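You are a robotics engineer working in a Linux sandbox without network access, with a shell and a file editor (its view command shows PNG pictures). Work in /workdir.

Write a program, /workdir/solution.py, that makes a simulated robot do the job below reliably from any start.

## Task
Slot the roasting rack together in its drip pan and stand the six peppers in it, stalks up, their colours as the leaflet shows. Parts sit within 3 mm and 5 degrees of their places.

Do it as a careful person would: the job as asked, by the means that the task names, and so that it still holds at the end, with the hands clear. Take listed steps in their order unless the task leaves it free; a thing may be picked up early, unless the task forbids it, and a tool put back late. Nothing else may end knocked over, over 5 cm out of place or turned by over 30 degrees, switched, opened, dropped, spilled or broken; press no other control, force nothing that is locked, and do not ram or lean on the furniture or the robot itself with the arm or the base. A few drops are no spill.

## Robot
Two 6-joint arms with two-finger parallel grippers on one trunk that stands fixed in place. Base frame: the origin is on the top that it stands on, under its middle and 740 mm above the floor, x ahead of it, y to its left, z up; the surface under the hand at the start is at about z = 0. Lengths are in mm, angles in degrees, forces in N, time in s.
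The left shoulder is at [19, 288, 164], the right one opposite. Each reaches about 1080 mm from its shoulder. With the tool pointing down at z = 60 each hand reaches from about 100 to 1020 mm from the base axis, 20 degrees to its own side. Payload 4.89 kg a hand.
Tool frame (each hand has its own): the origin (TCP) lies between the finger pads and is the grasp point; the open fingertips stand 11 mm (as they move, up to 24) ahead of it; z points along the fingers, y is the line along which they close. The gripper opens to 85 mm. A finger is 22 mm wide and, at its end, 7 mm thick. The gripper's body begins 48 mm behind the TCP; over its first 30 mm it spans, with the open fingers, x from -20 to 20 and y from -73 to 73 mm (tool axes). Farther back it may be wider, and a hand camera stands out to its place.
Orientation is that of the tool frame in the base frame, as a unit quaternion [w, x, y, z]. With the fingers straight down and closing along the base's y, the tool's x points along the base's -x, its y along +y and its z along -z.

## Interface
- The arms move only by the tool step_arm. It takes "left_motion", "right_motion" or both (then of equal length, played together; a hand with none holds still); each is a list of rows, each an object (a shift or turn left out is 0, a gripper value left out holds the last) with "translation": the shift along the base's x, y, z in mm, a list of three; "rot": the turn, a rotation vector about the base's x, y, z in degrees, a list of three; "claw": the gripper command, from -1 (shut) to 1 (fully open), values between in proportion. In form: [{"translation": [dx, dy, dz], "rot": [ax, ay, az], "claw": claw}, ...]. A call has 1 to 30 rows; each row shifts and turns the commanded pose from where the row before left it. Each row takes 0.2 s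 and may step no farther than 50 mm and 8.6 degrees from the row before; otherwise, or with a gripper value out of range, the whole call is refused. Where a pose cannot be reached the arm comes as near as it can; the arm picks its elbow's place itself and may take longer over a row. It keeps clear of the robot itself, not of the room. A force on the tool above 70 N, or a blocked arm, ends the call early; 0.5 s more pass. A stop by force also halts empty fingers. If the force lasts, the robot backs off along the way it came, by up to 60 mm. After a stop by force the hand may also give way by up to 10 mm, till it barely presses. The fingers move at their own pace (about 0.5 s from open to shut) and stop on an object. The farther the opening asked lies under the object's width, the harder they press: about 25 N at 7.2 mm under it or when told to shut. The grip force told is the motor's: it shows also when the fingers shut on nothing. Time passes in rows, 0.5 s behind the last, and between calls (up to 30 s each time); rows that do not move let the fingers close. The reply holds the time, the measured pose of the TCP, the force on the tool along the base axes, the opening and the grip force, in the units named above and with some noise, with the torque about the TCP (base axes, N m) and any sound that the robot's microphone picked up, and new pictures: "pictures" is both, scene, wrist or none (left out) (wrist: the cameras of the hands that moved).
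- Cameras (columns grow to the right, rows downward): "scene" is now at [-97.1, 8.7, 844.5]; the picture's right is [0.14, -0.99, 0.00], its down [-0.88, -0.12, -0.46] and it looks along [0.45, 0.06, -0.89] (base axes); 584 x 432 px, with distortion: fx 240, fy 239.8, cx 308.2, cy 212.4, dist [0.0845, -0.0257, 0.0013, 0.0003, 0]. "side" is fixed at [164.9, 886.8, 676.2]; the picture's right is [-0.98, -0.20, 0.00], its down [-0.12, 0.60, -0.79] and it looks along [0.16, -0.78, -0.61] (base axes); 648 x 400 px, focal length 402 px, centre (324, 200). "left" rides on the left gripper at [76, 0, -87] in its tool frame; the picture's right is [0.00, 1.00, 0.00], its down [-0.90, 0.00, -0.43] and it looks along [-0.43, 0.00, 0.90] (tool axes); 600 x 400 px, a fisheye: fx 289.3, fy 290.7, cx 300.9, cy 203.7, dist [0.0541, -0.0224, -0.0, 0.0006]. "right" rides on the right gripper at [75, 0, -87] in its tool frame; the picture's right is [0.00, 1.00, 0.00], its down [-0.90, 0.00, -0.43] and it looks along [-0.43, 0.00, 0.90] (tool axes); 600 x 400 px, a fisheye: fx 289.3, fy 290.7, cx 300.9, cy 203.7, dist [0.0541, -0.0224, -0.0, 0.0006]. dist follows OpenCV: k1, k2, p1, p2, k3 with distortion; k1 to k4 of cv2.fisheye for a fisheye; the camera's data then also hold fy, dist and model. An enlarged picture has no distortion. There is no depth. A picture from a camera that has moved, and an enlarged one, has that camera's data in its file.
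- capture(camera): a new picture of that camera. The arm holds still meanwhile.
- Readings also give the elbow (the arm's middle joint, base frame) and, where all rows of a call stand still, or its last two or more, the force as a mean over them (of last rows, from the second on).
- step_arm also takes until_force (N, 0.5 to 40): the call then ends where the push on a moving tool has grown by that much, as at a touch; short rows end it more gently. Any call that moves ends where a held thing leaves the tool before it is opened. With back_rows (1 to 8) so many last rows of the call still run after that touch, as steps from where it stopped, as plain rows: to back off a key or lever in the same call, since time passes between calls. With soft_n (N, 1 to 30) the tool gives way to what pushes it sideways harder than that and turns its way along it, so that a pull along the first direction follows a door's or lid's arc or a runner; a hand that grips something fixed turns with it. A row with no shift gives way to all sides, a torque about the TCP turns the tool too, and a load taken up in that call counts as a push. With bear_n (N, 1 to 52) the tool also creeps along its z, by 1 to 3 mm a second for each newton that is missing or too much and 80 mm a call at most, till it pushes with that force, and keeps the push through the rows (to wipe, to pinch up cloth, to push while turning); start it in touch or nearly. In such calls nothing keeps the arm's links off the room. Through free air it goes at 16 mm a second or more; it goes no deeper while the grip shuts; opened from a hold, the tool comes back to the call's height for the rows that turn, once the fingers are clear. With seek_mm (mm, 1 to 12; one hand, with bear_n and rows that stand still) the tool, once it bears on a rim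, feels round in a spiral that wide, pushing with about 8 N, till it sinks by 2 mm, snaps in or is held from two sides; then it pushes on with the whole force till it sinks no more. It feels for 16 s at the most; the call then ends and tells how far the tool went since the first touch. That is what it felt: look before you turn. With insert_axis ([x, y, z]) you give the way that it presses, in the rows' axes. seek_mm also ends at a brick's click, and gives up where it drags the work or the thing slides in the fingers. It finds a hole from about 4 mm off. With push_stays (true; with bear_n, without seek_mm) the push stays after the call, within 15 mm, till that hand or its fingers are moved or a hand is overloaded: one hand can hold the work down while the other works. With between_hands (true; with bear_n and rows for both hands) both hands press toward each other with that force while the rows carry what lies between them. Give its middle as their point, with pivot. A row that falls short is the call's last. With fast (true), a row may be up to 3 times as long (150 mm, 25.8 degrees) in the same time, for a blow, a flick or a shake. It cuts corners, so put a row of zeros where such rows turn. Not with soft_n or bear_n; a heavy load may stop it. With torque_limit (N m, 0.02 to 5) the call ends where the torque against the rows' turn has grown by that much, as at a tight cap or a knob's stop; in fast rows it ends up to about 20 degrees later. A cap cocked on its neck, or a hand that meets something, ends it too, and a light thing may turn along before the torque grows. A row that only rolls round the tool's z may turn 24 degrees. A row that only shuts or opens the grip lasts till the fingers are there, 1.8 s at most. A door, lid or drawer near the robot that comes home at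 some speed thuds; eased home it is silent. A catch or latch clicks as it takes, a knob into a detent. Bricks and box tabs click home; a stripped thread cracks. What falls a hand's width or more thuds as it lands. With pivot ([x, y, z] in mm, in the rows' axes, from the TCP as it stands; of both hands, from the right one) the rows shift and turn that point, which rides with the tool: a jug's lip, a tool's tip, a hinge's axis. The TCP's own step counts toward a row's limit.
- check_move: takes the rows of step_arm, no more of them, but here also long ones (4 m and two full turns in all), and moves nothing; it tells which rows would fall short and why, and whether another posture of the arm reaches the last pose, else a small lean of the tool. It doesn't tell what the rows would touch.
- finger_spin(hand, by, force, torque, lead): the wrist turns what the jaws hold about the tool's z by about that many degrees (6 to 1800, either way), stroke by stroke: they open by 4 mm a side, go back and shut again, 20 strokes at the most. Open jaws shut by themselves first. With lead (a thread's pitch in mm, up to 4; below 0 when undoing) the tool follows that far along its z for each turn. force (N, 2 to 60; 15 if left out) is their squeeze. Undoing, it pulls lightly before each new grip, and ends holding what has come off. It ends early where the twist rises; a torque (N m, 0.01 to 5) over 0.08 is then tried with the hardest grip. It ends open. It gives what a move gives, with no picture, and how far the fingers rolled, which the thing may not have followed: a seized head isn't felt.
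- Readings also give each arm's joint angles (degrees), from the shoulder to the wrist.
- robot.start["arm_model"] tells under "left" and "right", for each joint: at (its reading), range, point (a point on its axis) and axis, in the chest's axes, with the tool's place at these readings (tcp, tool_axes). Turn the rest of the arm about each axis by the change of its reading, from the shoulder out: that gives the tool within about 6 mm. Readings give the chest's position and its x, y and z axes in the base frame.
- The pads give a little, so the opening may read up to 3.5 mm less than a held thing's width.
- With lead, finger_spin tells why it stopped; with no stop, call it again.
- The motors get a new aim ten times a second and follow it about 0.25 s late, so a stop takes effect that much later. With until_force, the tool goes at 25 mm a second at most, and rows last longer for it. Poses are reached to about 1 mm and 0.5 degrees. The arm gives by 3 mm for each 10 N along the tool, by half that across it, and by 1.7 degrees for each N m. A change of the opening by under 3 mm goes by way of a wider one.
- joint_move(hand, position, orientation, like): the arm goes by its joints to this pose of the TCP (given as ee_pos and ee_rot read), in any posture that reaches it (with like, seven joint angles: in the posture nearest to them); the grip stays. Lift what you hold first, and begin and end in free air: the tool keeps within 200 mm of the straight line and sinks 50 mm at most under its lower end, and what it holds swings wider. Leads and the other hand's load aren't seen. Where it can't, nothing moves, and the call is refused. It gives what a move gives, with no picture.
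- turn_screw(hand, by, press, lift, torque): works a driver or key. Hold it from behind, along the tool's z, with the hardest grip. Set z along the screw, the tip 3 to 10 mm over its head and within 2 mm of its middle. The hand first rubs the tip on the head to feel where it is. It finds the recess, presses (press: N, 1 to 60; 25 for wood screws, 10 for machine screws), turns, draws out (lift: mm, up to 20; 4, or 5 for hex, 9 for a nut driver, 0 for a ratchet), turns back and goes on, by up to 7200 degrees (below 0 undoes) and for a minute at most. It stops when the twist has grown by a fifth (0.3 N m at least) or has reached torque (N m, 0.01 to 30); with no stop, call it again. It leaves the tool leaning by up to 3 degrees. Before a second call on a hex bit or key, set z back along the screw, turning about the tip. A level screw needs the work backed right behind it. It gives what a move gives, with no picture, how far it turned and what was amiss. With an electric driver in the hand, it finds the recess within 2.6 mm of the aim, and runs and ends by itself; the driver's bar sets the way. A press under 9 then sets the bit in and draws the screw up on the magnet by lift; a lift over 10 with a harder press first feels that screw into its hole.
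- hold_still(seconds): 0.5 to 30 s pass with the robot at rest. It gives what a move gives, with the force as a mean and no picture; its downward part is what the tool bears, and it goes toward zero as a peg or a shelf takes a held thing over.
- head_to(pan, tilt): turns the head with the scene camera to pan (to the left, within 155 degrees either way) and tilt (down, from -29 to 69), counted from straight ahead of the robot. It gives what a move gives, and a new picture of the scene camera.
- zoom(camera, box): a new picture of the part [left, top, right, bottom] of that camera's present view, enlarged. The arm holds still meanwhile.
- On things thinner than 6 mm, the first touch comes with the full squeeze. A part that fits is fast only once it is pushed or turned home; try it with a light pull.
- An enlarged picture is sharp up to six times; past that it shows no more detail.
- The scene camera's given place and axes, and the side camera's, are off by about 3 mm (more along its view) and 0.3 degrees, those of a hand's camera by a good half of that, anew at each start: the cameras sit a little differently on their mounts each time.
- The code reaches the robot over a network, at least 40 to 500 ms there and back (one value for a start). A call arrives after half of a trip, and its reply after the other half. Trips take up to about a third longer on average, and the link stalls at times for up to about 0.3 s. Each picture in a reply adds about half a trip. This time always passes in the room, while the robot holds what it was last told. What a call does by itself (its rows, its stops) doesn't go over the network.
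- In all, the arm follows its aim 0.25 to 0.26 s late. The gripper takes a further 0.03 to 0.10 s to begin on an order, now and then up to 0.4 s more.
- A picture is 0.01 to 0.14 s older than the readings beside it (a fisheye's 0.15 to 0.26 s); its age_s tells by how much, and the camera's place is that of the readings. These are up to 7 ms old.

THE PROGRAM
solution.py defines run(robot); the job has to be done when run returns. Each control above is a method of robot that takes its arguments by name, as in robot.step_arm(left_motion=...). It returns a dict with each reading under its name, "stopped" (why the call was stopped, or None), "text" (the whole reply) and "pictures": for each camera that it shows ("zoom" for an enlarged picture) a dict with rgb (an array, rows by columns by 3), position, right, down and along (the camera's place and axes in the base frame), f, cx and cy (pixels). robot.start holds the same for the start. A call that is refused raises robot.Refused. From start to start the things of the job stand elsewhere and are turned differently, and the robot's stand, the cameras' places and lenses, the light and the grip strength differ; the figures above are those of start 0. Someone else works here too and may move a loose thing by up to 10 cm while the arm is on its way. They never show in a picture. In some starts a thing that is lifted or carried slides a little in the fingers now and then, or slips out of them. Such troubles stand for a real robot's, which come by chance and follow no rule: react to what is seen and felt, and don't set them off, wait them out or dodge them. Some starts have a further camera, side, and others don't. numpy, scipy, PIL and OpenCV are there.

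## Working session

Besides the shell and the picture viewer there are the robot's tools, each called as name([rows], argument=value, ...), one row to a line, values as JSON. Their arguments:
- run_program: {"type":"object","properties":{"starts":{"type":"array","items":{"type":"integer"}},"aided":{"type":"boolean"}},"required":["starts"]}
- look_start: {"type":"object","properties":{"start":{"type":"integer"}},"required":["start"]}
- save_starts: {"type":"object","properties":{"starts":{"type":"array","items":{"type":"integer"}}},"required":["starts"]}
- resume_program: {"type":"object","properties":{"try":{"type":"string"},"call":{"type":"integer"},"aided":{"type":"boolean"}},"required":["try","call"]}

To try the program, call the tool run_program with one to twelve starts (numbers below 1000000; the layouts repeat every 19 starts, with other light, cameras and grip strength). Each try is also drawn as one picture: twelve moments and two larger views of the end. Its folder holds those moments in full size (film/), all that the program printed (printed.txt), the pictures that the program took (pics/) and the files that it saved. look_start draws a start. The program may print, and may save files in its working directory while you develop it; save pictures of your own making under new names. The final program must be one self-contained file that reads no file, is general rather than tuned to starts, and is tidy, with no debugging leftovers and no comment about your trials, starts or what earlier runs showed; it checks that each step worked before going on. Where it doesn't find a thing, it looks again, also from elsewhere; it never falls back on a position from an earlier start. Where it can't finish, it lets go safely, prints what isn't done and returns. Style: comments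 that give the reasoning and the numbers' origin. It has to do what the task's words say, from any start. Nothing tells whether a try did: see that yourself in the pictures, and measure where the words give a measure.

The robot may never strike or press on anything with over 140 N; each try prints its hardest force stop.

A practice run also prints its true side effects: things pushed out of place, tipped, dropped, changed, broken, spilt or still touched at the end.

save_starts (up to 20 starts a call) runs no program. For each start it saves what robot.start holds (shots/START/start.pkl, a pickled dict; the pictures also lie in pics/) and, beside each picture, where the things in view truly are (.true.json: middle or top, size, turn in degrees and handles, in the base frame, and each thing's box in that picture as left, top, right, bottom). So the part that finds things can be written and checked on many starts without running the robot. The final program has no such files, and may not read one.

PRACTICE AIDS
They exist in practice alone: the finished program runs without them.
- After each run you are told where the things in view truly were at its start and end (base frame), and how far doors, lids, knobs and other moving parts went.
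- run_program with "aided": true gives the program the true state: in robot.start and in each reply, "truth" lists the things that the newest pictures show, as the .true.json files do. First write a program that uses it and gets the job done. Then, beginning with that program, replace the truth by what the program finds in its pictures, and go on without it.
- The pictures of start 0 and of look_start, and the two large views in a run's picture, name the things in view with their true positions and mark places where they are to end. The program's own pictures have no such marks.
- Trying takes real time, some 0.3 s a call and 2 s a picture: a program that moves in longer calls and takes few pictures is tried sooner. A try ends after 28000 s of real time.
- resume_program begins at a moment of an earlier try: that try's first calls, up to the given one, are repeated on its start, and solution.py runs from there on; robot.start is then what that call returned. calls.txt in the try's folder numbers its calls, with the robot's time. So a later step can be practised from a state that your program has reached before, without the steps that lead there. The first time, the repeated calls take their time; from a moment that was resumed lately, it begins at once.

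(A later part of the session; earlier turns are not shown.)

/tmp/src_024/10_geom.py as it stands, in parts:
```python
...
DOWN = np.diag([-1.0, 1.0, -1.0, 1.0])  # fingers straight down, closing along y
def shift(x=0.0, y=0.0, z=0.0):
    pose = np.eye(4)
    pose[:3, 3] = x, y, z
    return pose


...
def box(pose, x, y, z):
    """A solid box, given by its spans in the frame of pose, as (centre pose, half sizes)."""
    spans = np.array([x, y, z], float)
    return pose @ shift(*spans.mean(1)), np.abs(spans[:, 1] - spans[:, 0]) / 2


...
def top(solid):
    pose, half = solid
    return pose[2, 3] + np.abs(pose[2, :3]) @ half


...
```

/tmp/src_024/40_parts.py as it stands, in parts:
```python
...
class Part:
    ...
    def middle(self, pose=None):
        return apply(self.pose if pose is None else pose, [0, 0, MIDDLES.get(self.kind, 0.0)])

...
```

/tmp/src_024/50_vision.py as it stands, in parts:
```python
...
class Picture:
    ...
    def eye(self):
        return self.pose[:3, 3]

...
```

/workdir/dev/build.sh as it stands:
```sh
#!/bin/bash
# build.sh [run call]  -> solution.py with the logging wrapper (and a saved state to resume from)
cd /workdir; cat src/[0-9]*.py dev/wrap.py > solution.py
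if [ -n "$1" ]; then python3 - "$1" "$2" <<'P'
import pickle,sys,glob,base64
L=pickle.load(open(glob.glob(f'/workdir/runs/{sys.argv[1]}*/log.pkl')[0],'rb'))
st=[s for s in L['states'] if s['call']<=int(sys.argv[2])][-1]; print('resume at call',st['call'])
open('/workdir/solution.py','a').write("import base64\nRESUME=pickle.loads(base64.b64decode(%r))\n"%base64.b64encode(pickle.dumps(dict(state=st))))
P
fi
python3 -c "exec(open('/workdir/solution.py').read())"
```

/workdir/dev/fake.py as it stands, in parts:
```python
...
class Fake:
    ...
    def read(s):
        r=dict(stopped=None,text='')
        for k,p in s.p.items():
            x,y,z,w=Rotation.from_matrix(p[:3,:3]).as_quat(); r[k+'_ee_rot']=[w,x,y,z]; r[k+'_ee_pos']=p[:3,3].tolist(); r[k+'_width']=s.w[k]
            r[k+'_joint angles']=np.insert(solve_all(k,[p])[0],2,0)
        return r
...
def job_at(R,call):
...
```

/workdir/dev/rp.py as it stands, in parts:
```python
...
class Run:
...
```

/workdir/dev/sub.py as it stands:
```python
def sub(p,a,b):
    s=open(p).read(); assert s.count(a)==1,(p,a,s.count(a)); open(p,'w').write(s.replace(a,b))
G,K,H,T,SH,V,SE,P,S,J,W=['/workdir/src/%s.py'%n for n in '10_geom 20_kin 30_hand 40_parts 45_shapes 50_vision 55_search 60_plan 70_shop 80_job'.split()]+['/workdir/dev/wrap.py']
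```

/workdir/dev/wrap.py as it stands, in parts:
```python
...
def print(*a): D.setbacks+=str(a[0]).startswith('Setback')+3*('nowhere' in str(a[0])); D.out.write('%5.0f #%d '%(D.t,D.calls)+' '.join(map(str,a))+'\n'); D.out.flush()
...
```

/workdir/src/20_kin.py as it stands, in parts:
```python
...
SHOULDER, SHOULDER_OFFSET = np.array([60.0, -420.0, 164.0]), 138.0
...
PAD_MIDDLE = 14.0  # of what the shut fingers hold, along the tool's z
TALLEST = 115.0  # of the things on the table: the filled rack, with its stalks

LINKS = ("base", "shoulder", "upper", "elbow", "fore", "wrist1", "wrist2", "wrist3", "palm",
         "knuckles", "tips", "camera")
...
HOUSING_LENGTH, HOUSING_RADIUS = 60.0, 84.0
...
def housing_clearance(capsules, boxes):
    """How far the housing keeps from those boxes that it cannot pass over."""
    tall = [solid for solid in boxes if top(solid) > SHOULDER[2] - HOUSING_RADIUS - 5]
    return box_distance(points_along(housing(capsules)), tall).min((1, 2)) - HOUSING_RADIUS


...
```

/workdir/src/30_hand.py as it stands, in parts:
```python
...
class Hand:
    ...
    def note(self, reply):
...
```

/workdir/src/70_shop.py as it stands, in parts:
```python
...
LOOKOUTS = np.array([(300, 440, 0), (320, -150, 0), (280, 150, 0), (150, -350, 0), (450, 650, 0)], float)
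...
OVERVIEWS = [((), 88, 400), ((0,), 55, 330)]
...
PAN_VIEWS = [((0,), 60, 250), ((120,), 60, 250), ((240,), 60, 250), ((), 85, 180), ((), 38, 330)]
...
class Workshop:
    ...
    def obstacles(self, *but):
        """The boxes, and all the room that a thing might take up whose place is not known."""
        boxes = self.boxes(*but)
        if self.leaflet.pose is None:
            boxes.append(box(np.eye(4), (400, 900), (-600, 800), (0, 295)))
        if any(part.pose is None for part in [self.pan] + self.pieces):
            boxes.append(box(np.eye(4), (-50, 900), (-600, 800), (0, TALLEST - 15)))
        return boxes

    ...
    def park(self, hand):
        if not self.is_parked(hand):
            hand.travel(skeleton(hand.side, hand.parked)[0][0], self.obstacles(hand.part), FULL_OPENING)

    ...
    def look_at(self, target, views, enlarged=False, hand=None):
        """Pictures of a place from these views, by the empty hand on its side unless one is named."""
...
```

run_program(starts=[127,128,132,139,145,142,147,137,138,133,149,144], aided=true)

```text
start 127: the program ran to its end; ended at 30 s after 1 calls; force stops 0; side effects: none; picture: runs/025_start127/film.png
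truly, at the start (base frame, mm): drip pan middle [308.0, 165.0, 13.0], turned -96.0 degrees; rack end middle [290.0, -10.0, 51.0], turned 0.0 degrees; rack rail middle [190.0, 455.0, 26.0], turned -90.0 degrees; rack end middle [290.0, -57.0, 51.0], turned 0.0 degrees; rack rail middle [238.0, 455.0, 26.0], turned -90.0 degrees; holed plate middle [340.0, 455.0, 24.0], turned -90.0 degrees; red pepper middle [348.0, -173.0, 24.0], turned -4.0 degrees; yellow pepper middle [232.0, -120.0, 24.0], turned 4.0 degrees; green pepper middle [232.0, -226.0, 24.0], turned 3.0 degrees; green pepper middle [348.0, -120.0, 24.0], turned -175.0 degrees; yellow pepper middle [348.0, -226.0, 24.0], turned 178.0 degrees; red pepper middle [232.0, -173.0, 24.0], turned 174.0 degrees; roasting rack leaflet middle [559.0, 207.0, 133.0], turned -91.0 degrees; blue dish cloth middle [281.0, -372.0, 19.0]; pepper board middle [290.0, -125.0, 12.0], turned -90.0 degrees
truly, at the end (base frame, mm): drip pan middle [308.0, 165.0, 13.0], turned -96.0 degrees; rack end middle [290.0, -10.0, 51.0], turned 0.0 degrees; rack rail middle [190.0, 455.0, 26.0], turned -90.0 degrees; rack end middle [290.0, -57.0, 51.0], turned 0.0 degrees; rack rail middle [238.0, 455.0, 26.0], turned -90.0 degrees; holed plate middle [340.0, 455.0, 24.0], turned -90.0 degrees; red pepper middle [348.0, -173.0, 24.0], turned -4.0 degrees; yellow pepper middle [232.0, -120.0, 24.0], turned 4.0 degrees; green pepper middle [232.0, -226.0, 24.0], turned 3.0 degrees; green pepper middle [348.0, -120.0, 24.0], turned -175.0 degrees; yellow pepper middle [348.0, -226.0, 24.0], turned 178.0 degrees; red pepper middle [232.0, -173.0, 24.0], turned 174.0 degrees; roasting rack leaflet middle [559.0, 207.0, 133.0], turned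 -91.0 degrees; blue dish cloth middle [281.0, -372.0, 19.0]; pepper board middle [290.0, -125.0, 12.0], turned -90.0 degrees

start 128: the program ran to its end; ended at 30 s after 1 calls; force stops 0; side effects: none; picture: runs/025_start128/film.png
truly, at the start (base frame, mm): drip pan middle [272.0, 178.0, 13.0], turned -23.0 degrees; rack end middle [284.0, -8.0, 51.0], turned 1.0 degrees; rack rail middle [192.0, 464.0, 26.0], turned -93.0 degrees; rack end middle [285.0, -55.0, 51.0], turned 1.0 degrees; rack rail middle [240.0, 461.0, 26.0], turned -93.0 degrees; holed plate middle [342.0, 456.0, 24.0], turned -93.0 degrees; red pepper middle [346.0, -170.0, 24.0], turned -3.0 degrees; yellow pepper middle [229.0, -120.0, 24.0], turned 5.0 degrees; green pepper middle [231.0, -226.0, 24.0], turned 4.0 degrees; green pepper middle [345.0, -117.0, 24.0], turned -174.0 degrees; yellow pepper middle [347.0, -223.0, 24.0], turned 179.0 degrees; red pepper middle [230.0, -173.0, 24.0], turned 175.0 degrees; roasting rack leaflet middle [548.0, 145.0, 133.0], turned -93.0 degrees; blue dish cloth middle [281.0, -372.0, 19.0]; pepper board middle [287.0, -123.0, 12.0], turned -89.0 degrees; rack board middle [292.0, 458.0, 11.0], turned -93.0 degrees
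truly, at the end (base frame, mm): drip pan middle [272.0, 178.0, 13.0], turned -23.0 degrees; rack end middle [284.0, -8.0, 51.0], turned 1.0 degrees; rack rail middle [192.0, 464.0, 26.0], turned -93.0 degrees; rack end middle [285.0, -55.0, 51.0], turned 1.0 degrees; rack rail middle [240.0, 461.0, 26.0], turned -93.0 degrees; holed plate middle [342.0, 456.0, 24.0], turned -93.0 degrees; red pepper middle [346.0, -170.0, 24.0], turned -3.0 degrees; yellow pepper middle [229.0, -120.0, 24.0], turned 5.0 degrees; green pepper middle [231.0, -226.0, 24.0], turned 4.0 degrees; green pepper middle [345.0, -117.0, 24.0], turned -174.0 degrees; yellow pepper middle [347.0, -223.0, 24.0], turned 179.0 degrees; red pepper middle [230.0, -173.0, 24.0], turned 175.0 degrees; roasting rack leaflet middle [548.0, 145.0, 133.0], turned -93.0 degrees; blue dish cloth middle [281.0, -372.0, 19.0]; pepper board middle [287.0, -123.0, 12.0], turned -89.0 degrees; rack board middle [292.0, 458.0, 11.0], turned -93.0 degrees

start 132: the program ran to its end; ended at 30 s after 1 calls; force stops 0; side effects: none; picture: runs/025_start132/film.png
truly, at the start (base frame, mm): drip pan middle [237.0, 188.0, 13.0], turned -180.0 degrees; rack end middle [290.0, -10.0, 51.0], turned 0.0 degrees; rack rail middle [186.0, 459.0, 26.0], turned -87.0 degrees; rack end middle [290.0, -57.0, 51.0], turned 0.0 degrees; rack rail middle [234.0, 461.0, 26.0], turned -87.0 degrees; holed plate middle [391.0, 507.0, 24.0], turned 174.0 degrees; red pepper middle [348.0, -173.0, 24.0], turned -4.0 degrees; yellow pepper middle [232.0, -120.0, 24.0], turned 4.0 degrees; green pepper middle [232.0, -226.0, 24.0], turned 3.0 degrees; green pepper middle [348.0, -120.0, 24.0], turned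 -175.0 degrees; yellow pepper middle [348.0, -226.0, 24.0], turned 178.0 degrees; red pepper middle [232.0, -173.0, 24.0], turned 174.0 degrees; roasting rack leaflet middle [540.0, 172.0, 133.0], turned -87.0 degrees; pepper board middle [290.0, -125.0, 12.0], turned -90.0 degrees; rack board middle [286.0, 464.0, 11.0], turned -87.0 degrees; blue dish cloth middle [281.0, -372.0, 19.0]
truly, at the end (base frame, mm): drip pan middle [237.0, 188.0, 13.0], turned -180.0 degrees; rack end middle [290.0, -10.0, 51.0], turned 0.0 degrees; rack rail middle [186.0, 459.0, 26.0], turned -87.0 degrees; rack end middle [290.0, -57.0, 51.0], turned 0.0 degrees; rack rail middle [234.0, 461.0, 26.0], turned -87.0 degrees; holed plate middle [391.0, 507.0, 24.0], turned 174.0 degrees; red pepper middle [348.0, -173.0, 24.0], turned -4.0 degrees; yellow pepper middle [232.0, -120.0, 24.0], turned 4.0 degrees; green pepper middle [232.0, -226.0, 24.0], turned 3.0 degrees; green pepper middle [348.0, -120.0, 24.0], turned -175.0 degrees; yellow pepper middle [348.0, -226.0, 24.0], turned 178.0 degrees; red pepper middle [232.0, -173.0, 24.0], turned 174.0 degrees; roasting rack leaflet middle [540.0, 172.0, 133.0], turned -87.0 degrees; pepper board middle [290.0, -125.0, 12.0], turned -90.0 degrees; rack board middle [286.0, 464.0, 11.0], turned -87.0 degrees; blue dish cloth middle [281.0, -372.0, 19.0]

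start 139: the program ran to its end; ended at 30 s after 1 calls; force stops 0; side effects: none; picture: runs/025_start139/film.png
truly, at the start (base frame, mm): drip pan middle [208.0, 109.0, 13.0], turned -5.0 degrees; rack end middle [290.0, -60.0, 51.0], turned 0.0 degrees; rack rail middle [198.0, 409.0, 26.0], turned -86.0 degrees; rack end middle [290.0, -107.0, 51.0], turned 0.0 degrees; rack rail middle [245.0, 412.0, 26.0], turned -86.0 degrees; holed plate middle [347.0, 419.0, 24.0], turned -86.0 degrees; red pepper middle [348.0, -223.0, 24.0], turned -4.0 degrees; yellow pepper middle [232.0, -170.0, 24.0], turned 4.0 degrees; green pepper middle [232.0, -276.0, 24.0], turned 3.0 degrees; green pepper middle [348.0, -170.0, 24.0], turned -175.0 degrees; yellow pepper middle [348.0, -276.0, 24.0], turned 178.0 degrees; red pepper middle [232.0, -223.0, 24.0], turned 174.0 degrees; roasting rack leaflet middle [547.0, 135.0, 133.0], turned -91.0 degrees; blue dish cloth middle [281.0, -422.0, 19.0]
truly, at the end (base frame, mm): drip pan middle [208.0, 109.0, 13.0], turned -5.0 degrees; rack end middle [290.0, -60.0, 51.0], turned 0.0 degrees; rack rail middle [198.0, 409.0, 26.0], turned -86.0 degrees; rack end middle [290.0, -107.0, 51.0], turned 0.0 degrees; rack rail middle [245.0, 412.0, 26.0], turned -86.0 degrees; holed plate middle [347.0, 419.0, 24.0], turned -86.0 degrees; red pepper middle [348.0, -223.0, 24.0], turned -4.0 degrees; yellow pepper middle [232.0, -170.0, 24.0], turned 4.0 degrees; green pepper middle [232.0, -276.0, 24.0], turned 3.0 degrees; green pepper middle [348.0, -170.0, 24.0], turned -175.0 degrees; yellow pepper middle [348.0, -276.0, 24.0], turned 178.0 degrees; red pepper middle [232.0, -223.0, 24.0], turned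 174.0 degrees; roasting rack leaflet middle [547.0, 135.0, 133.0], turned -91.0 degrees; blue dish cloth middle [281.0, -422.0, 19.0]

start 145: the program ran to its end; ended at 30 s after 1 calls; force stops 0; side effects: none; picture: runs/025_start145/film.png
truly, at the start (base frame, mm): drip pan middle [96.0, 186.0, 13.0], turned -160.0 degrees; rack end middle [290.0, -10.0, 51.0], turned 0.0 degrees; rack rail middle [190.0, 455.0, 26.0], turned -90.0 degrees; rack end middle [290.0, -57.0, 51.0], turned 0.0 degrees; rack rail middle [238.0, 455.0, 26.0], turned -90.0 degrees; holed plate middle [413.0, 465.0, 24.0], turned 177.0 degrees; red pepper middle [348.0, -173.0, 24.0], turned -4.0 degrees; yellow pepper middle [232.0, -120.0, 24.0], turned 4.0 degrees; green pepper middle [232.0, -226.0, 24.0], turned 3.0 degrees; green pepper middle [348.0, -120.0, 24.0], turned -175.0 degrees; yellow pepper middle [348.0, -226.0, 24.0], turned 178.0 degrees; red pepper middle [232.0, -173.0, 24.0], turned 174.0 degrees; roasting rack leaflet middle [531.0, 154.0, 133.0], turned -90.0 degrees; pepper board middle [290.0, -125.0, 12.0], turned -90.0 degrees; rack board middle [290.0, 455.0, 11.0], turned -90.0 degrees; blue dish cloth middle [281.0, -372.0, 19.0]
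truly, at the end (base frame, mm): drip pan middle [96.0, 186.0, 13.0], turned -160.0 degrees; rack end middle [290.0, -10.0, 51.0], turned 0.0 degrees; rack rail middle [190.0, 455.0, 26.0], turned -90.0 degrees; rack end middle [290.0, -57.0, 51.0], turned 0.0 degrees; rack rail middle [238.0, 455.0, 26.0], turned -90.0 degrees; holed plate middle [413.0, 465.0, 24.0], turned 177.0 degrees; red pepper middle [348.0, -173.0, 24.0], turned -4.0 degrees; yellow pepper middle [232.0, -120.0, 24.0], turned 4.0 degrees; green pepper middle [232.0, -226.0, 24.0], turned 3.0 degrees; green pepper middle [348.0, -120.0, 24.0], turned -175.0 degrees; yellow pepper middle [348.0, -226.0, 24.0], turned 178.0 degrees; red pepper middle [232.0, -173.0, 24.0], turned 174.0 degrees; roasting rack leaflet middle [531.0, 154.0, 133.0], turned -90.0 degrees; pepper board middle [290.0, -125.0, 12.0], turned -90.0 degrees; rack board middle [290.0, 455.0, 11.0], turned -90.0 degrees; blue dish cloth middle [281.0, -372.0, 19.0]

start 142: the program ran to its end; ended at 31 s after 1 calls; force stops 0; side effects: none; picture: runs/025_start142/film.png
truly, at the start (base frame, mm): drip pan middle [254.0, 182.0, 13.0], turned 164.0 degrees; rack end middle [340.0, -10.0, 51.0], turned 0.0 degrees; rack rail middle [240.0, 455.0, 26.0], turned -90.0 degrees; rack end middle [340.0, -57.0, 51.0], turned 0.0 degrees; rack rail middle [288.0, 455.0, 26.0], turned -90.0 degrees; holed plate middle [396.0, 462.0, 24.0], turned 78.0 degrees; red pepper middle [398.0, -173.0, 24.0], turned -4.0 degrees; yellow pepper middle [282.0, -120.0, 24.0], turned 4.0 degrees; green pepper middle [282.0, -226.0, 24.0], turned 3.0 degrees; green pepper middle [398.0, -120.0, 24.0], turned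 -175.0 degrees; yellow pepper middle [398.0, -226.0, 24.0], turned 178.0 degrees; red pepper middle [282.0, -173.0, 24.0], turned 174.0 degrees; roasting rack leaflet middle [609.0, 190.0, 133.0], turned -92.0 degrees; blue dish cloth middle [331.0, -372.0, 19.0]; pepper board middle [340.0, -125.0, 12.0], turned -90.0 degrees; rack board middle [340.0, 455.0, 11.0], turned -90.0 degrees
truly, at the end (base frame, mm): drip pan middle [254.0, 182.0, 13.0], turned 164.0 degrees; rack end middle [340.0, -10.0, 51.0], turned 0.0 degrees; rack rail middle [240.0, 455.0, 26.0], turned -90.0 degrees; rack end middle [340.0, -57.0, 51.0], turned 0.0 degrees; rack rail middle [288.0, 455.0, 26.0], turned -90.0 degrees; holed plate middle [396.0, 462.0, 24.0], turned 78.0 degrees; red pepper middle [398.0, -173.0, 24.0], turned -4.0 degrees; yellow pepper middle [282.0, -120.0, 24.0], turned 4.0 degrees; green pepper middle [282.0, -226.0, 24.0], turned 3.0 degrees; green pepper middle [398.0, -120.0, 24.0], turned -175.0 degrees; yellow pepper middle [398.0, -226.0, 24.0], turned 178.0 degrees; red pepper middle [282.0, -173.0, 24.0], turned 174.0 degrees; roasting rack leaflet middle [609.0, 190.0, 133.0], turned -92.0 degrees; blue dish cloth middle [331.0, -372.0, 19.0]; pepper board middle [340.0, -125.0, 12.0], turned -90.0 degrees; rack board middle [340.0, 455.0, 11.0], turned -90.0 degrees

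start 147: the program ran to its end; ended at 30 s after 1 calls; force stops 0; side effects: none; picture: runs/025_start147/film.png
truly, at the start (base frame, mm): drip pan middle [272.0, 178.0, 13.0], turned -23.0 degrees; rack end middle [284.0, -8.0, 51.0], turned 1.0 degrees; rack rail middle [192.0, 464.0, 26.0], turned -93.0 degrees; rack end middle [285.0, -55.0, 51.0], turned 1.0 degrees; rack rail middle [240.0, 461.0, 26.0], turned -93.0 degrees; holed plate middle [342.0, 456.0, 24.0], turned -93.0 degrees; red pepper middle [346.0, -170.0, 24.0], turned -3.0 degrees; yellow pepper middle [229.0, -120.0, 24.0], turned 5.0 degrees; green pepper middle [231.0, -226.0, 24.0], turned 4.0 degrees; green pepper middle [345.0, -117.0, 24.0], turned -174.0 degrees; yellow pepper middle [347.0, -223.0, 24.0], turned 179.0 degrees; red pepper middle [230.0, -173.0, 24.0], turned 175.0 degrees; roasting rack leaflet middle [548.0, 145.0, 133.0], turned -93.0 degrees; pepper board middle [287.0, -123.0, 12.0], turned -89.0 degrees; blue dish cloth middle [281.0, -372.0, 19.0]
truly, at the end (base frame, mm): drip pan middle [272.0, 178.0, 13.0], turned -23.0 degrees; rack end middle [284.0, -8.0, 51.0], turned 1.0 degrees; rack rail middle [192.0, 464.0, 26.0], turned -93.0 degrees; rack end middle [285.0, -55.0, 51.0], turned 1.0 degrees; rack rail middle [240.0, 461.0, 26.0], turned -93.0 degrees; holed plate middle [342.0, 456.0, 24.0], turned -93.0 degrees; red pepper middle [346.0, -170.0, 24.0], turned -3.0 degrees; yellow pepper middle [229.0, -120.0, 24.0], turned 5.0 degrees; green pepper middle [231.0, -226.0, 24.0], turned 4.0 degrees; green pepper middle [345.0, -117.0, 24.0], turned -174.0 degrees; yellow pepper middle [347.0, -223.0, 24.0], turned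 179.0 degrees; red pepper middle [230.0, -173.0, 24.0], turned 175.0 degrees; roasting rack leaflet middle [548.0, 145.0, 133.0], turned -93.0 degrees; pepper board middle [287.0, -123.0, 12.0], turned -89.0 degrees; blue dish cloth middle [281.0, -372.0, 19.0]

start 137: the program ran to its end; ended at 30 s after 1 calls; force stops 0; side effects: none; picture: runs/025_start137/film.png
truly, at the start (base frame, mm): drip pan middle [313.0, 168.0, 13.0], turned 99.0 degrees; rack end middle [288.0, -13.0, 51.0], turned 1.0 degrees; rack rail middle [190.0, 455.0, 26.0], turned -90.0 degrees; rack end middle [289.0, -60.0, 51.0], turned 1.0 degrees; rack rail middle [238.0, 455.0, 26.0], turned -90.0 degrees; holed plate middle [340.0, 455.0, 24.0], turned -90.0 degrees; red pepper middle [349.0, -175.0, 24.0], turned -3.0 degrees; yellow pepper middle [232.0, -124.0, 24.0], turned 5.0 degrees; green pepper middle [234.0, -230.0, 24.0], turned 4.0 degrees; green pepper middle [348.0, -122.0, 24.0], turned -174.0 degrees; yellow pepper middle [350.0, -228.0, 24.0], turned 179.0 degrees; red pepper middle [233.0, -177.0, 24.0], turned 175.0 degrees; roasting rack leaflet middle [560.0, 152.0, 133.0], turned -90.0 degrees; pepper board middle [290.0, -128.0, 12.0], turned -89.0 degrees
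truly, at the end (base frame, mm): drip pan middle [313.0, 168.0, 13.0], turned 99.0 degrees; rack end middle [288.0, -13.0, 51.0], turned 1.0 degrees; rack rail middle [190.0, 455.0, 26.0], turned -90.0 degrees; rack end middle [289.0, -60.0, 51.0], turned 1.0 degrees; rack rail middle [238.0, 455.0, 26.0], turned -90.0 degrees; holed plate middle [340.0, 455.0, 24.0], turned -90.0 degrees; red pepper middle [349.0, -175.0, 24.0], turned -3.0 degrees; yellow pepper middle [232.0, -124.0, 24.0], turned 5.0 degrees; green pepper middle [234.0, -230.0, 24.0], turned 4.0 degrees; green pepper middle [348.0, -122.0, 24.0], turned -174.0 degrees; yellow pepper middle [350.0, -228.0, 24.0], turned 179.0 degrees; red pepper middle [233.0, -177.0, 24.0], turned 175.0 degrees; roasting rack leaflet middle [560.0, 152.0, 133.0], turned -90.0 degrees; pepper board middle [290.0, -128.0, 12.0], turned -89.0 degrees

start 138: the program ran to its end; ended at 30 s after 1 calls; force stops 0; side effects: none; picture: runs/025_start138/film.png
truly, at the start (base frame, mm): drip pan middle [248.0, 156.0, 13.0], turned 93.0 degrees; rack end middle [290.0, -10.0, 51.0], turned 0.0 degrees; rack rail middle [196.0, 459.0, 26.0], turned -88.0 degrees; rack end middle [290.0, -57.0, 51.0], turned 0.0 degrees; rack rail middle [244.0, 461.0, 26.0], turned -88.0 degrees; holed plate middle [346.0, 464.0, 24.0], turned -88.0 degrees; red pepper middle [348.0, -173.0, 24.0], turned -4.0 degrees; yellow pepper middle [232.0, -120.0, 24.0], turned 4.0 degrees; green pepper middle [232.0, -226.0, 24.0], turned 3.0 degrees; green pepper middle [348.0, -120.0, 24.0], turned -175.0 degrees; yellow pepper middle [348.0, -226.0, 24.0], turned 178.0 degrees; red pepper middle [232.0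, -173.0, 24.0], turned 174.0 degrees; roasting rack leaflet middle [542.0, 183.0, 133.0], turned -90.0 degrees; pepper board middle [290.0, -125.0, 12.0], turned -90.0 degrees; blue dish cloth middle [281.0, -372.0, 19.0]; rack board middle [296.0, 463.0, 11.0], turned -88.0 degrees
truly, at the end (base frame, mm): drip pan middle [248.0, 156.0, 13.0], turned 93.0 degrees; rack end middle [290.0, -10.0, 51.0], turned 0.0 degrees; rack rail middle [196.0, 459.0, 26.0], turned -88.0 degrees; rack end middle [290.0, -57.0, 51.0], turned 0.0 degrees; rack rail middle [244.0, 461.0, 26.0], turned -88.0 degrees; holed plate middle [346.0, 464.0, 24.0], turned -88.0 degrees; red pepper middle [348.0, -173.0, 24.0], turned -4.0 degrees; yellow pepper middle [232.0, -120.0, 24.0], turned 4.0 degrees; green pepper middle [232.0, -226.0, 24.0], turned 3.0 degrees; green pepper middle [348.0, -120.0, 24.0], turned -175.0 degrees; yellow pepper middle [348.0, -226.0, 24.0], turned 178.0 degrees; red pepper middle [232.0, -173.0, 24.0], turned 174.0 degrees; roasting rack leaflet middle [542.0, 183.0, 133.0], turned -90.0 degrees; pepper board middle [290.0, -125.0, 12.0], turned -90.0 degrees; blue dish cloth middle [281.0, -372.0, 19.0]; rack board middle [296.0, 463.0, 11.0], turned -88.0 degrees

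start 133: the program ran to its end; ended at 30 s after 1 calls; force stops 0; side effects: none; picture: runs/025_start133/film.png
truly, at the start (base frame, mm): drip pan middle [341.0, 107.0, 13.0], turned -89.0 degrees; rack end middle [340.0, -60.0, 51.0], turned 0.0 degrees; rack rail middle [228.0, 405.0, 26.0], turned -94.0 degrees; rack end middle [340.0, -107.0, 51.0], turned 0.0 degrees; rack rail middle [276.0, 401.0, 26.0], turned -94.0 degrees; holed plate middle [378.0, 395.0, 24.0], turned -94.0 degrees; red pepper middle [398.0, -223.0, 24.0], turned -4.0 degrees; yellow pepper middle [282.0, -170.0, 24.0], turned 4.0 degrees; green pepper middle [282.0, -276.0, 24.0], turned 3.0 degrees; green pepper middle [398.0, -170.0, 24.0], turned -175.0 degrees; yellow pepper middle [398.0, -276.0, 24.0], turned 178.0 degrees; red pepper middle [282.0, -223.0, 24.0], turned 174.0 degrees; roasting rack leaflet middle [611.0, 139.0, 133.0], turned -90.0 degrees; blue dish cloth middle [331.0, -422.0, 19.0]; pepper board middle [340.0, -175.0, 12.0], turned -90.0 degrees; rack board middle [328.0, 398.0, 11.0], turned -94.0 degrees
truly, at the end (base frame, mm): drip pan middle [341.0, 107.0, 13.0], turned -89.0 degrees; rack end middle [340.0, -60.0, 51.0], turned 0.0 degrees; rack rail middle [228.0, 405.0, 26.0], turned -94.0 degrees; rack end middle [340.0, -107.0, 51.0], turned 0.0 degrees; rack rail middle [276.0, 401.0, 26.0], turned -94.0 degrees; holed plate middle [378.0, 395.0, 24.0], turned -94.0 degrees; red pepper middle [398.0, -223.0, 24.0], turned -4.0 degrees; yellow pepper middle [282.0, -170.0, 24.0], turned 4.0 degrees; green pepper middle [282.0, -276.0, 24.0], turned 3.0 degrees; green pepper middle [398.0, -170.0, 24.0], turned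 -175.0 degrees; yellow pepper middle [398.0, -276.0, 24.0], turned 178.0 degrees; red pepper middle [282.0, -223.0, 24.0], turned 174.0 degrees; roasting rack leaflet middle [611.0, 139.0, 133.0], turned -90.0 degrees; blue dish cloth middle [331.0, -422.0, 19.0]; pepper board middle [340.0, -175.0, 12.0], turned -90.0 degrees; rack board middle [328.0, 398.0, 11.0], turned -94.0 degrees

start 149: the program ran to its end; ended at 30 s after 1 calls; force stops 0; side effects: none; picture: runs/025_start149/film.png
truly, at the start (base frame, mm): drip pan middle [262.0, 178.0, 13.0], turned 89.0 degrees; rack end middle [290.0, -10.0, 51.0], turned 0.0 degrees; rack rail middle [192.0, 461.0, 26.0], turned -91.0 degrees; rack end middle [290.0, -57.0, 51.0], turned 0.0 degrees; rack rail middle [240.0, 461.0, 26.0], turned -91.0 degrees; holed plate middle [342.0, 460.0, 24.0], turned -91.0 degrees; red pepper middle [348.0, -173.0, 24.0], turned -4.0 degrees; yellow pepper middle [232.0, -120.0, 24.0], turned 4.0 degrees; green pepper middle [232.0, -226.0, 24.0], turned 3.0 degrees; green pepper middle [348.0, -120.0, 24.0], turned -175.0 degrees; yellow pepper middle [348.0, -226.0, 24.0], turned 178.0 degrees; red pepper middle [232.0, -173.0, 24.0], turned 174.0 degrees; roasting rack leaflet middle [559.0, 178.0, 133.0], turned -88.0 degrees; rack board middle [292.0, 460.0, 11.0], turned -91.0 degrees; pepper board middle [290.0, -125.0, 12.0], turned -90.0 degrees; blue dish cloth middle [281.0, -372.0, 19.0]
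truly, at the end (base frame, mm): drip pan middle [262.0, 178.0, 13.0], turned 89.0 degrees; rack end middle [290.0, -10.0, 51.0], turned 0.0 degrees; rack rail middle [192.0, 461.0, 26.0], turned -91.0 degrees; rack end middle [290.0, -57.0, 51.0], turned 0.0 degrees; rack rail middle [240.0, 461.0, 26.0], turned -91.0 degrees; holed plate middle [342.0, 460.0, 24.0], turned -91.0 degrees; red pepper middle [348.0, -173.0, 24.0], turned -4.0 degrees; yellow pepper middle [232.0, -120.0, 24.0], turned 4.0 degrees; green pepper middle [232.0, -226.0, 24.0], turned 3.0 degrees; green pepper middle [348.0, -120.0, 24.0], turned -175.0 degrees; yellow pepper middle [348.0, -226.0, 24.0], turned 178.0 degrees; red pepper middle [232.0, -173.0, 24.0], turned 174.0 degrees; roasting rack leaflet middle [559.0, 178.0, 133.0], turned -88.0 degrees; rack board middle [292.0, 460.0, 11.0], turned -91.0 degrees; pepper board middle [290.0, -125.0, 12.0], turned -90.0 degrees; blue dish cloth middle [281.0, -372.0, 19.0]

start 144: the program ran to its end; ended at 30 s after 1 calls; force stops 0; side effects: none; picture: runs/025_start144/film.png
truly, at the start (base frame, mm): drip pan middle [297.0, 114.0, 13.0], turned 104.0 degrees; rack end middle [291.0, -65.0, 51.0], turned -1.0 degrees; rack rail middle [186.0, 417.0, 26.0], turned -92.0 degrees; rack end middle [290.0, -112.0, 51.0], turned -1.0 degrees; rack rail middle [234.0, 415.0, 26.0], turned -92.0 degrees; holed plate middle [336.0, 410.0, 24.0], turned -92.0 degrees; red pepper middle [346.0, -229.0, 24.0], turned -5.0 degrees; yellow pepper middle [231.0, -174.0, 24.0], turned 3.0 degrees; green pepper middle [229.0, -280.0, 24.0], turned 2.0 degrees; green pepper middle [347.0, -176.0, 24.0], turned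 -176.0 degrees; yellow pepper middle [346.0, -282.0, 24.0], turned 177.0 degrees; red pepper middle [230.0, -227.0, 24.0], turned 173.0 degrees; roasting rack leaflet middle [532.0, 116.0, 133.0], turned -90.0 degrees; pepper board middle [289.0, -180.0, 12.0], turned -91.0 degrees; blue dish cloth middle [281.0, -422.0, 19.0]
truly, at the end (base frame, mm): drip pan middle [297.0, 114.0, 13.0], turned 104.0 degrees; rack end middle [291.0, -65.0, 51.0], turned -1.0 degrees; rack rail middle [186.0, 417.0, 26.0], turned -92.0 degrees; rack end middle [290.0, -112.0, 51.0], turned -1.0 degrees; rack rail middle [234.0, 415.0, 26.0], turned -92.0 degrees; holed plate middle [336.0, 410.0, 24.0], turned -92.0 degrees; red pepper middle [346.0, -229.0, 24.0], turned -5.0 degrees; yellow pepper middle [231.0, -174.0, 24.0], turned 3.0 degrees; green pepper middle [229.0, -280.0, 24.0], turned 2.0 degrees; green pepper middle [347.0, -176.0, 24.0], turned -176.0 degrees; yellow pepper middle [346.0, -282.0, 24.0], turned 177.0 degrees; red pepper middle [230.0, -227.0, 24.0], turned 173.0 degrees; roasting rack leaflet middle [532.0, 116.0, 133.0], turned -90.0 degrees; pepper board middle [289.0, -180.0, 12.0], turned -91.0 degrees; blue dish cloth middle [281.0, -422.0, 19.0]
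```

```bash
cd /workdir; cut -c1-200 runs/025_start127/log.txt | head -30; cat dev/smoke.py
```

```text
    0 #0 Setback: there is no clear way for the left arm.
    0 #0 Setback: there is no clear way for the left arm.
    0 #0 Setback: there is no clear way for the left arm.
    0 #0 Setback: there is no clear way for the left arm.
    0 #0 Setback: there is no clear way for the left arm.
    0 #0 Setback: there is no clear way for the left arm.
    0 #0 Setback: there is no clear way for the left arm.
    0 #0 Setback: there is no clear way for the right arm.
    0 #0 Setback: there is no clear way for the right arm.
    0 #0 Setback: there is no clear way for the right arm.
    0 #0 Not in place: end, end, rail, rail, plate, unknown pepper, unknown pepper, unknown pepper, unknown pepper, unknown pepper, unknown pepper.
    0 #1 FINAL end[176   0  51]/0 rail[-276 -148   26]/0 end[223   5  51]/0 rail[-281 -100   26]/0 hole[-292    2   24]/0 red [332  75  24]/83 yell[291 -46  24]/83 gree[397 -35  24]/83 gree[279  70  2
    0 #1 cpu 49
# every logged state of some runs, played on the fake robot up to its first picture
exec(open('/workdir/dev/fake.py').read())
import multiprocessing as mp,traceback,time
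def one(r):
    R=Run(r); out=[]
    for st in R.L['states']:
        job,F=job_at(R,st['call']); s=job.shop
        todo=[(n,seat) for n,seat in job.steps() if not s.is_filled(seat)]
        if not todo or any(p.pose is None for p in s.pieces+[s.pan]): continue
        name,seat=todo[0]; t=time.process_time(); what=[]
        for m in('take','insert','hand_over','lay_down','put_down'):
            def w(*a,f=getattr(job,m),m=m): what.append(m+':'+a[0].side[0]); return f(*a)
            setattr(job,m,w)
        s.photograph=lambda *a:(_ for _ in()).throw(Stop())
        try: job.advance(name,seat); res='ret'
        except Stop: res=''
        except Setback as e: res='SETBACK '+str(e)
        except Exception: res=traceback.format_exc()
        t=time.process_time()-t
        out.append('%d %s %s %s%s'%(st['call'],name.split()[-1][:4],'+'.join(what),res,'[%.0fs]'%t if t>3 else ''))
    return r,out
if __name__=='__main__':
    for r,out in mp.Pool(2).imap(one,[os.path.basename(d) for p in sys.argv[1:] for d in sorted(glob.glob('/workdir/runs/'+p))]): print(r,' | '.join(out),flush=True)
```

```bash
cd /workdir; cat > /tmp/e.py <<'E'
exec(open('/workdir/dev/sub.py').read())
sub(K,'''with its stalks
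''','''with its stalks
UNCHARTED = box(np.eye(4), (-50, 900), (-600, 800), (0, TALLEST - 15))  # where a lost thing might be
''')
sub(K,'''    """How far the housing keeps from those boxes that it cannot pass over."""
    tall = [solid for solid in boxes if top(solid) > SHOULDER[2] - HOUSING_RADIUS - 5]
''','''    """How far the housing keeps from the known things that it cannot pass over."""
    tall = [solid for solid in boxes if top(solid) > SHOULDER[2] - HOUSING_RADIUS - 5 and solid is not UNCHARTED]
''')
sub(S,"boxes.append(box(np.eye(4), (-50, 900), (-600, 800), (0, TALLEST - 15)))","boxes.append(UNCHARTED)")
E
python3 /tmp/e.py; cat > dev/smoke0.py <<'E'
# the survey's moves on the fake robot, with things known one after another
exec(open('/workdir/dev/fake.py').read())
import time
for r in sys.argv[1:]:
    R=Run(r); job,F=job_at(R,R.L['states'][0]['call']); s=job.shop
    for h in s.hands:
        F.p[h.side]=shift(545,130 if h.side=='left' else -300,325)@DOWN; h.note(F.read()); h.aim=h.pose
    keep=[p.pose for p in s.pieces]
    for p in s.pieces: p.pose=None
    s.photograph=lambda *a:1; t=time.process_time()
    for h in s.hands: s.park(h)
    print(r,[len(s.look_at(s.pan.middle(),PAN_VIEWS,hand=h)) for h in s.hands],[len(s.look_at(p,OVERVIEWS)) for p in LOOKOUTS],'%.0f s'%(time.process_time()-t))
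E
python3 dev/smoke0.py 020_start126 020_start118 020_start113; cut -c1-300 /tmp/sim.txt
```

```text
020_start126 [5, 5] [2, 2, 2, 2, 2] 13 s
020_start118 [5, 5] [2, 2, 2, 2, 2] 11 s
020_start113 [5, 5] [2, 2, 2, 2, 2] 16 s
start104 |e Tl10 Il |e Tl0 Il |r Tr8 Ir |r Tr16 Ir |p Tl0 Il park 6 gap 38 rail in r/l housing cpu 45
start104f |e Tl0 Il |e Tl0 Il |r Tr8 Ir |r Tr16 Ir |p Tl0 Il park 6 gap 34 rail in r/l housing cpu 37
start109 |e Tl10 Il |e Tl0 Il |r Tr8 Ir |r Tl56 Hl@[380 400 140] Tr15 Ir |p Tl0 Il park -6 gap 16 rail in l/l housing cpu 57
start109f |e Tl0 Il |e Tl0 Il |r Tr8 Ir |r Tl56 Hl@[380 400 140] Tr15 Ir |p Tl0 Il park -6 gap 16 rail in l/l housing cpu 61
```

```bash
cd /workdir; dev/build.sh; cp -r src /tmp/src_026
```

```text
(no output)
```

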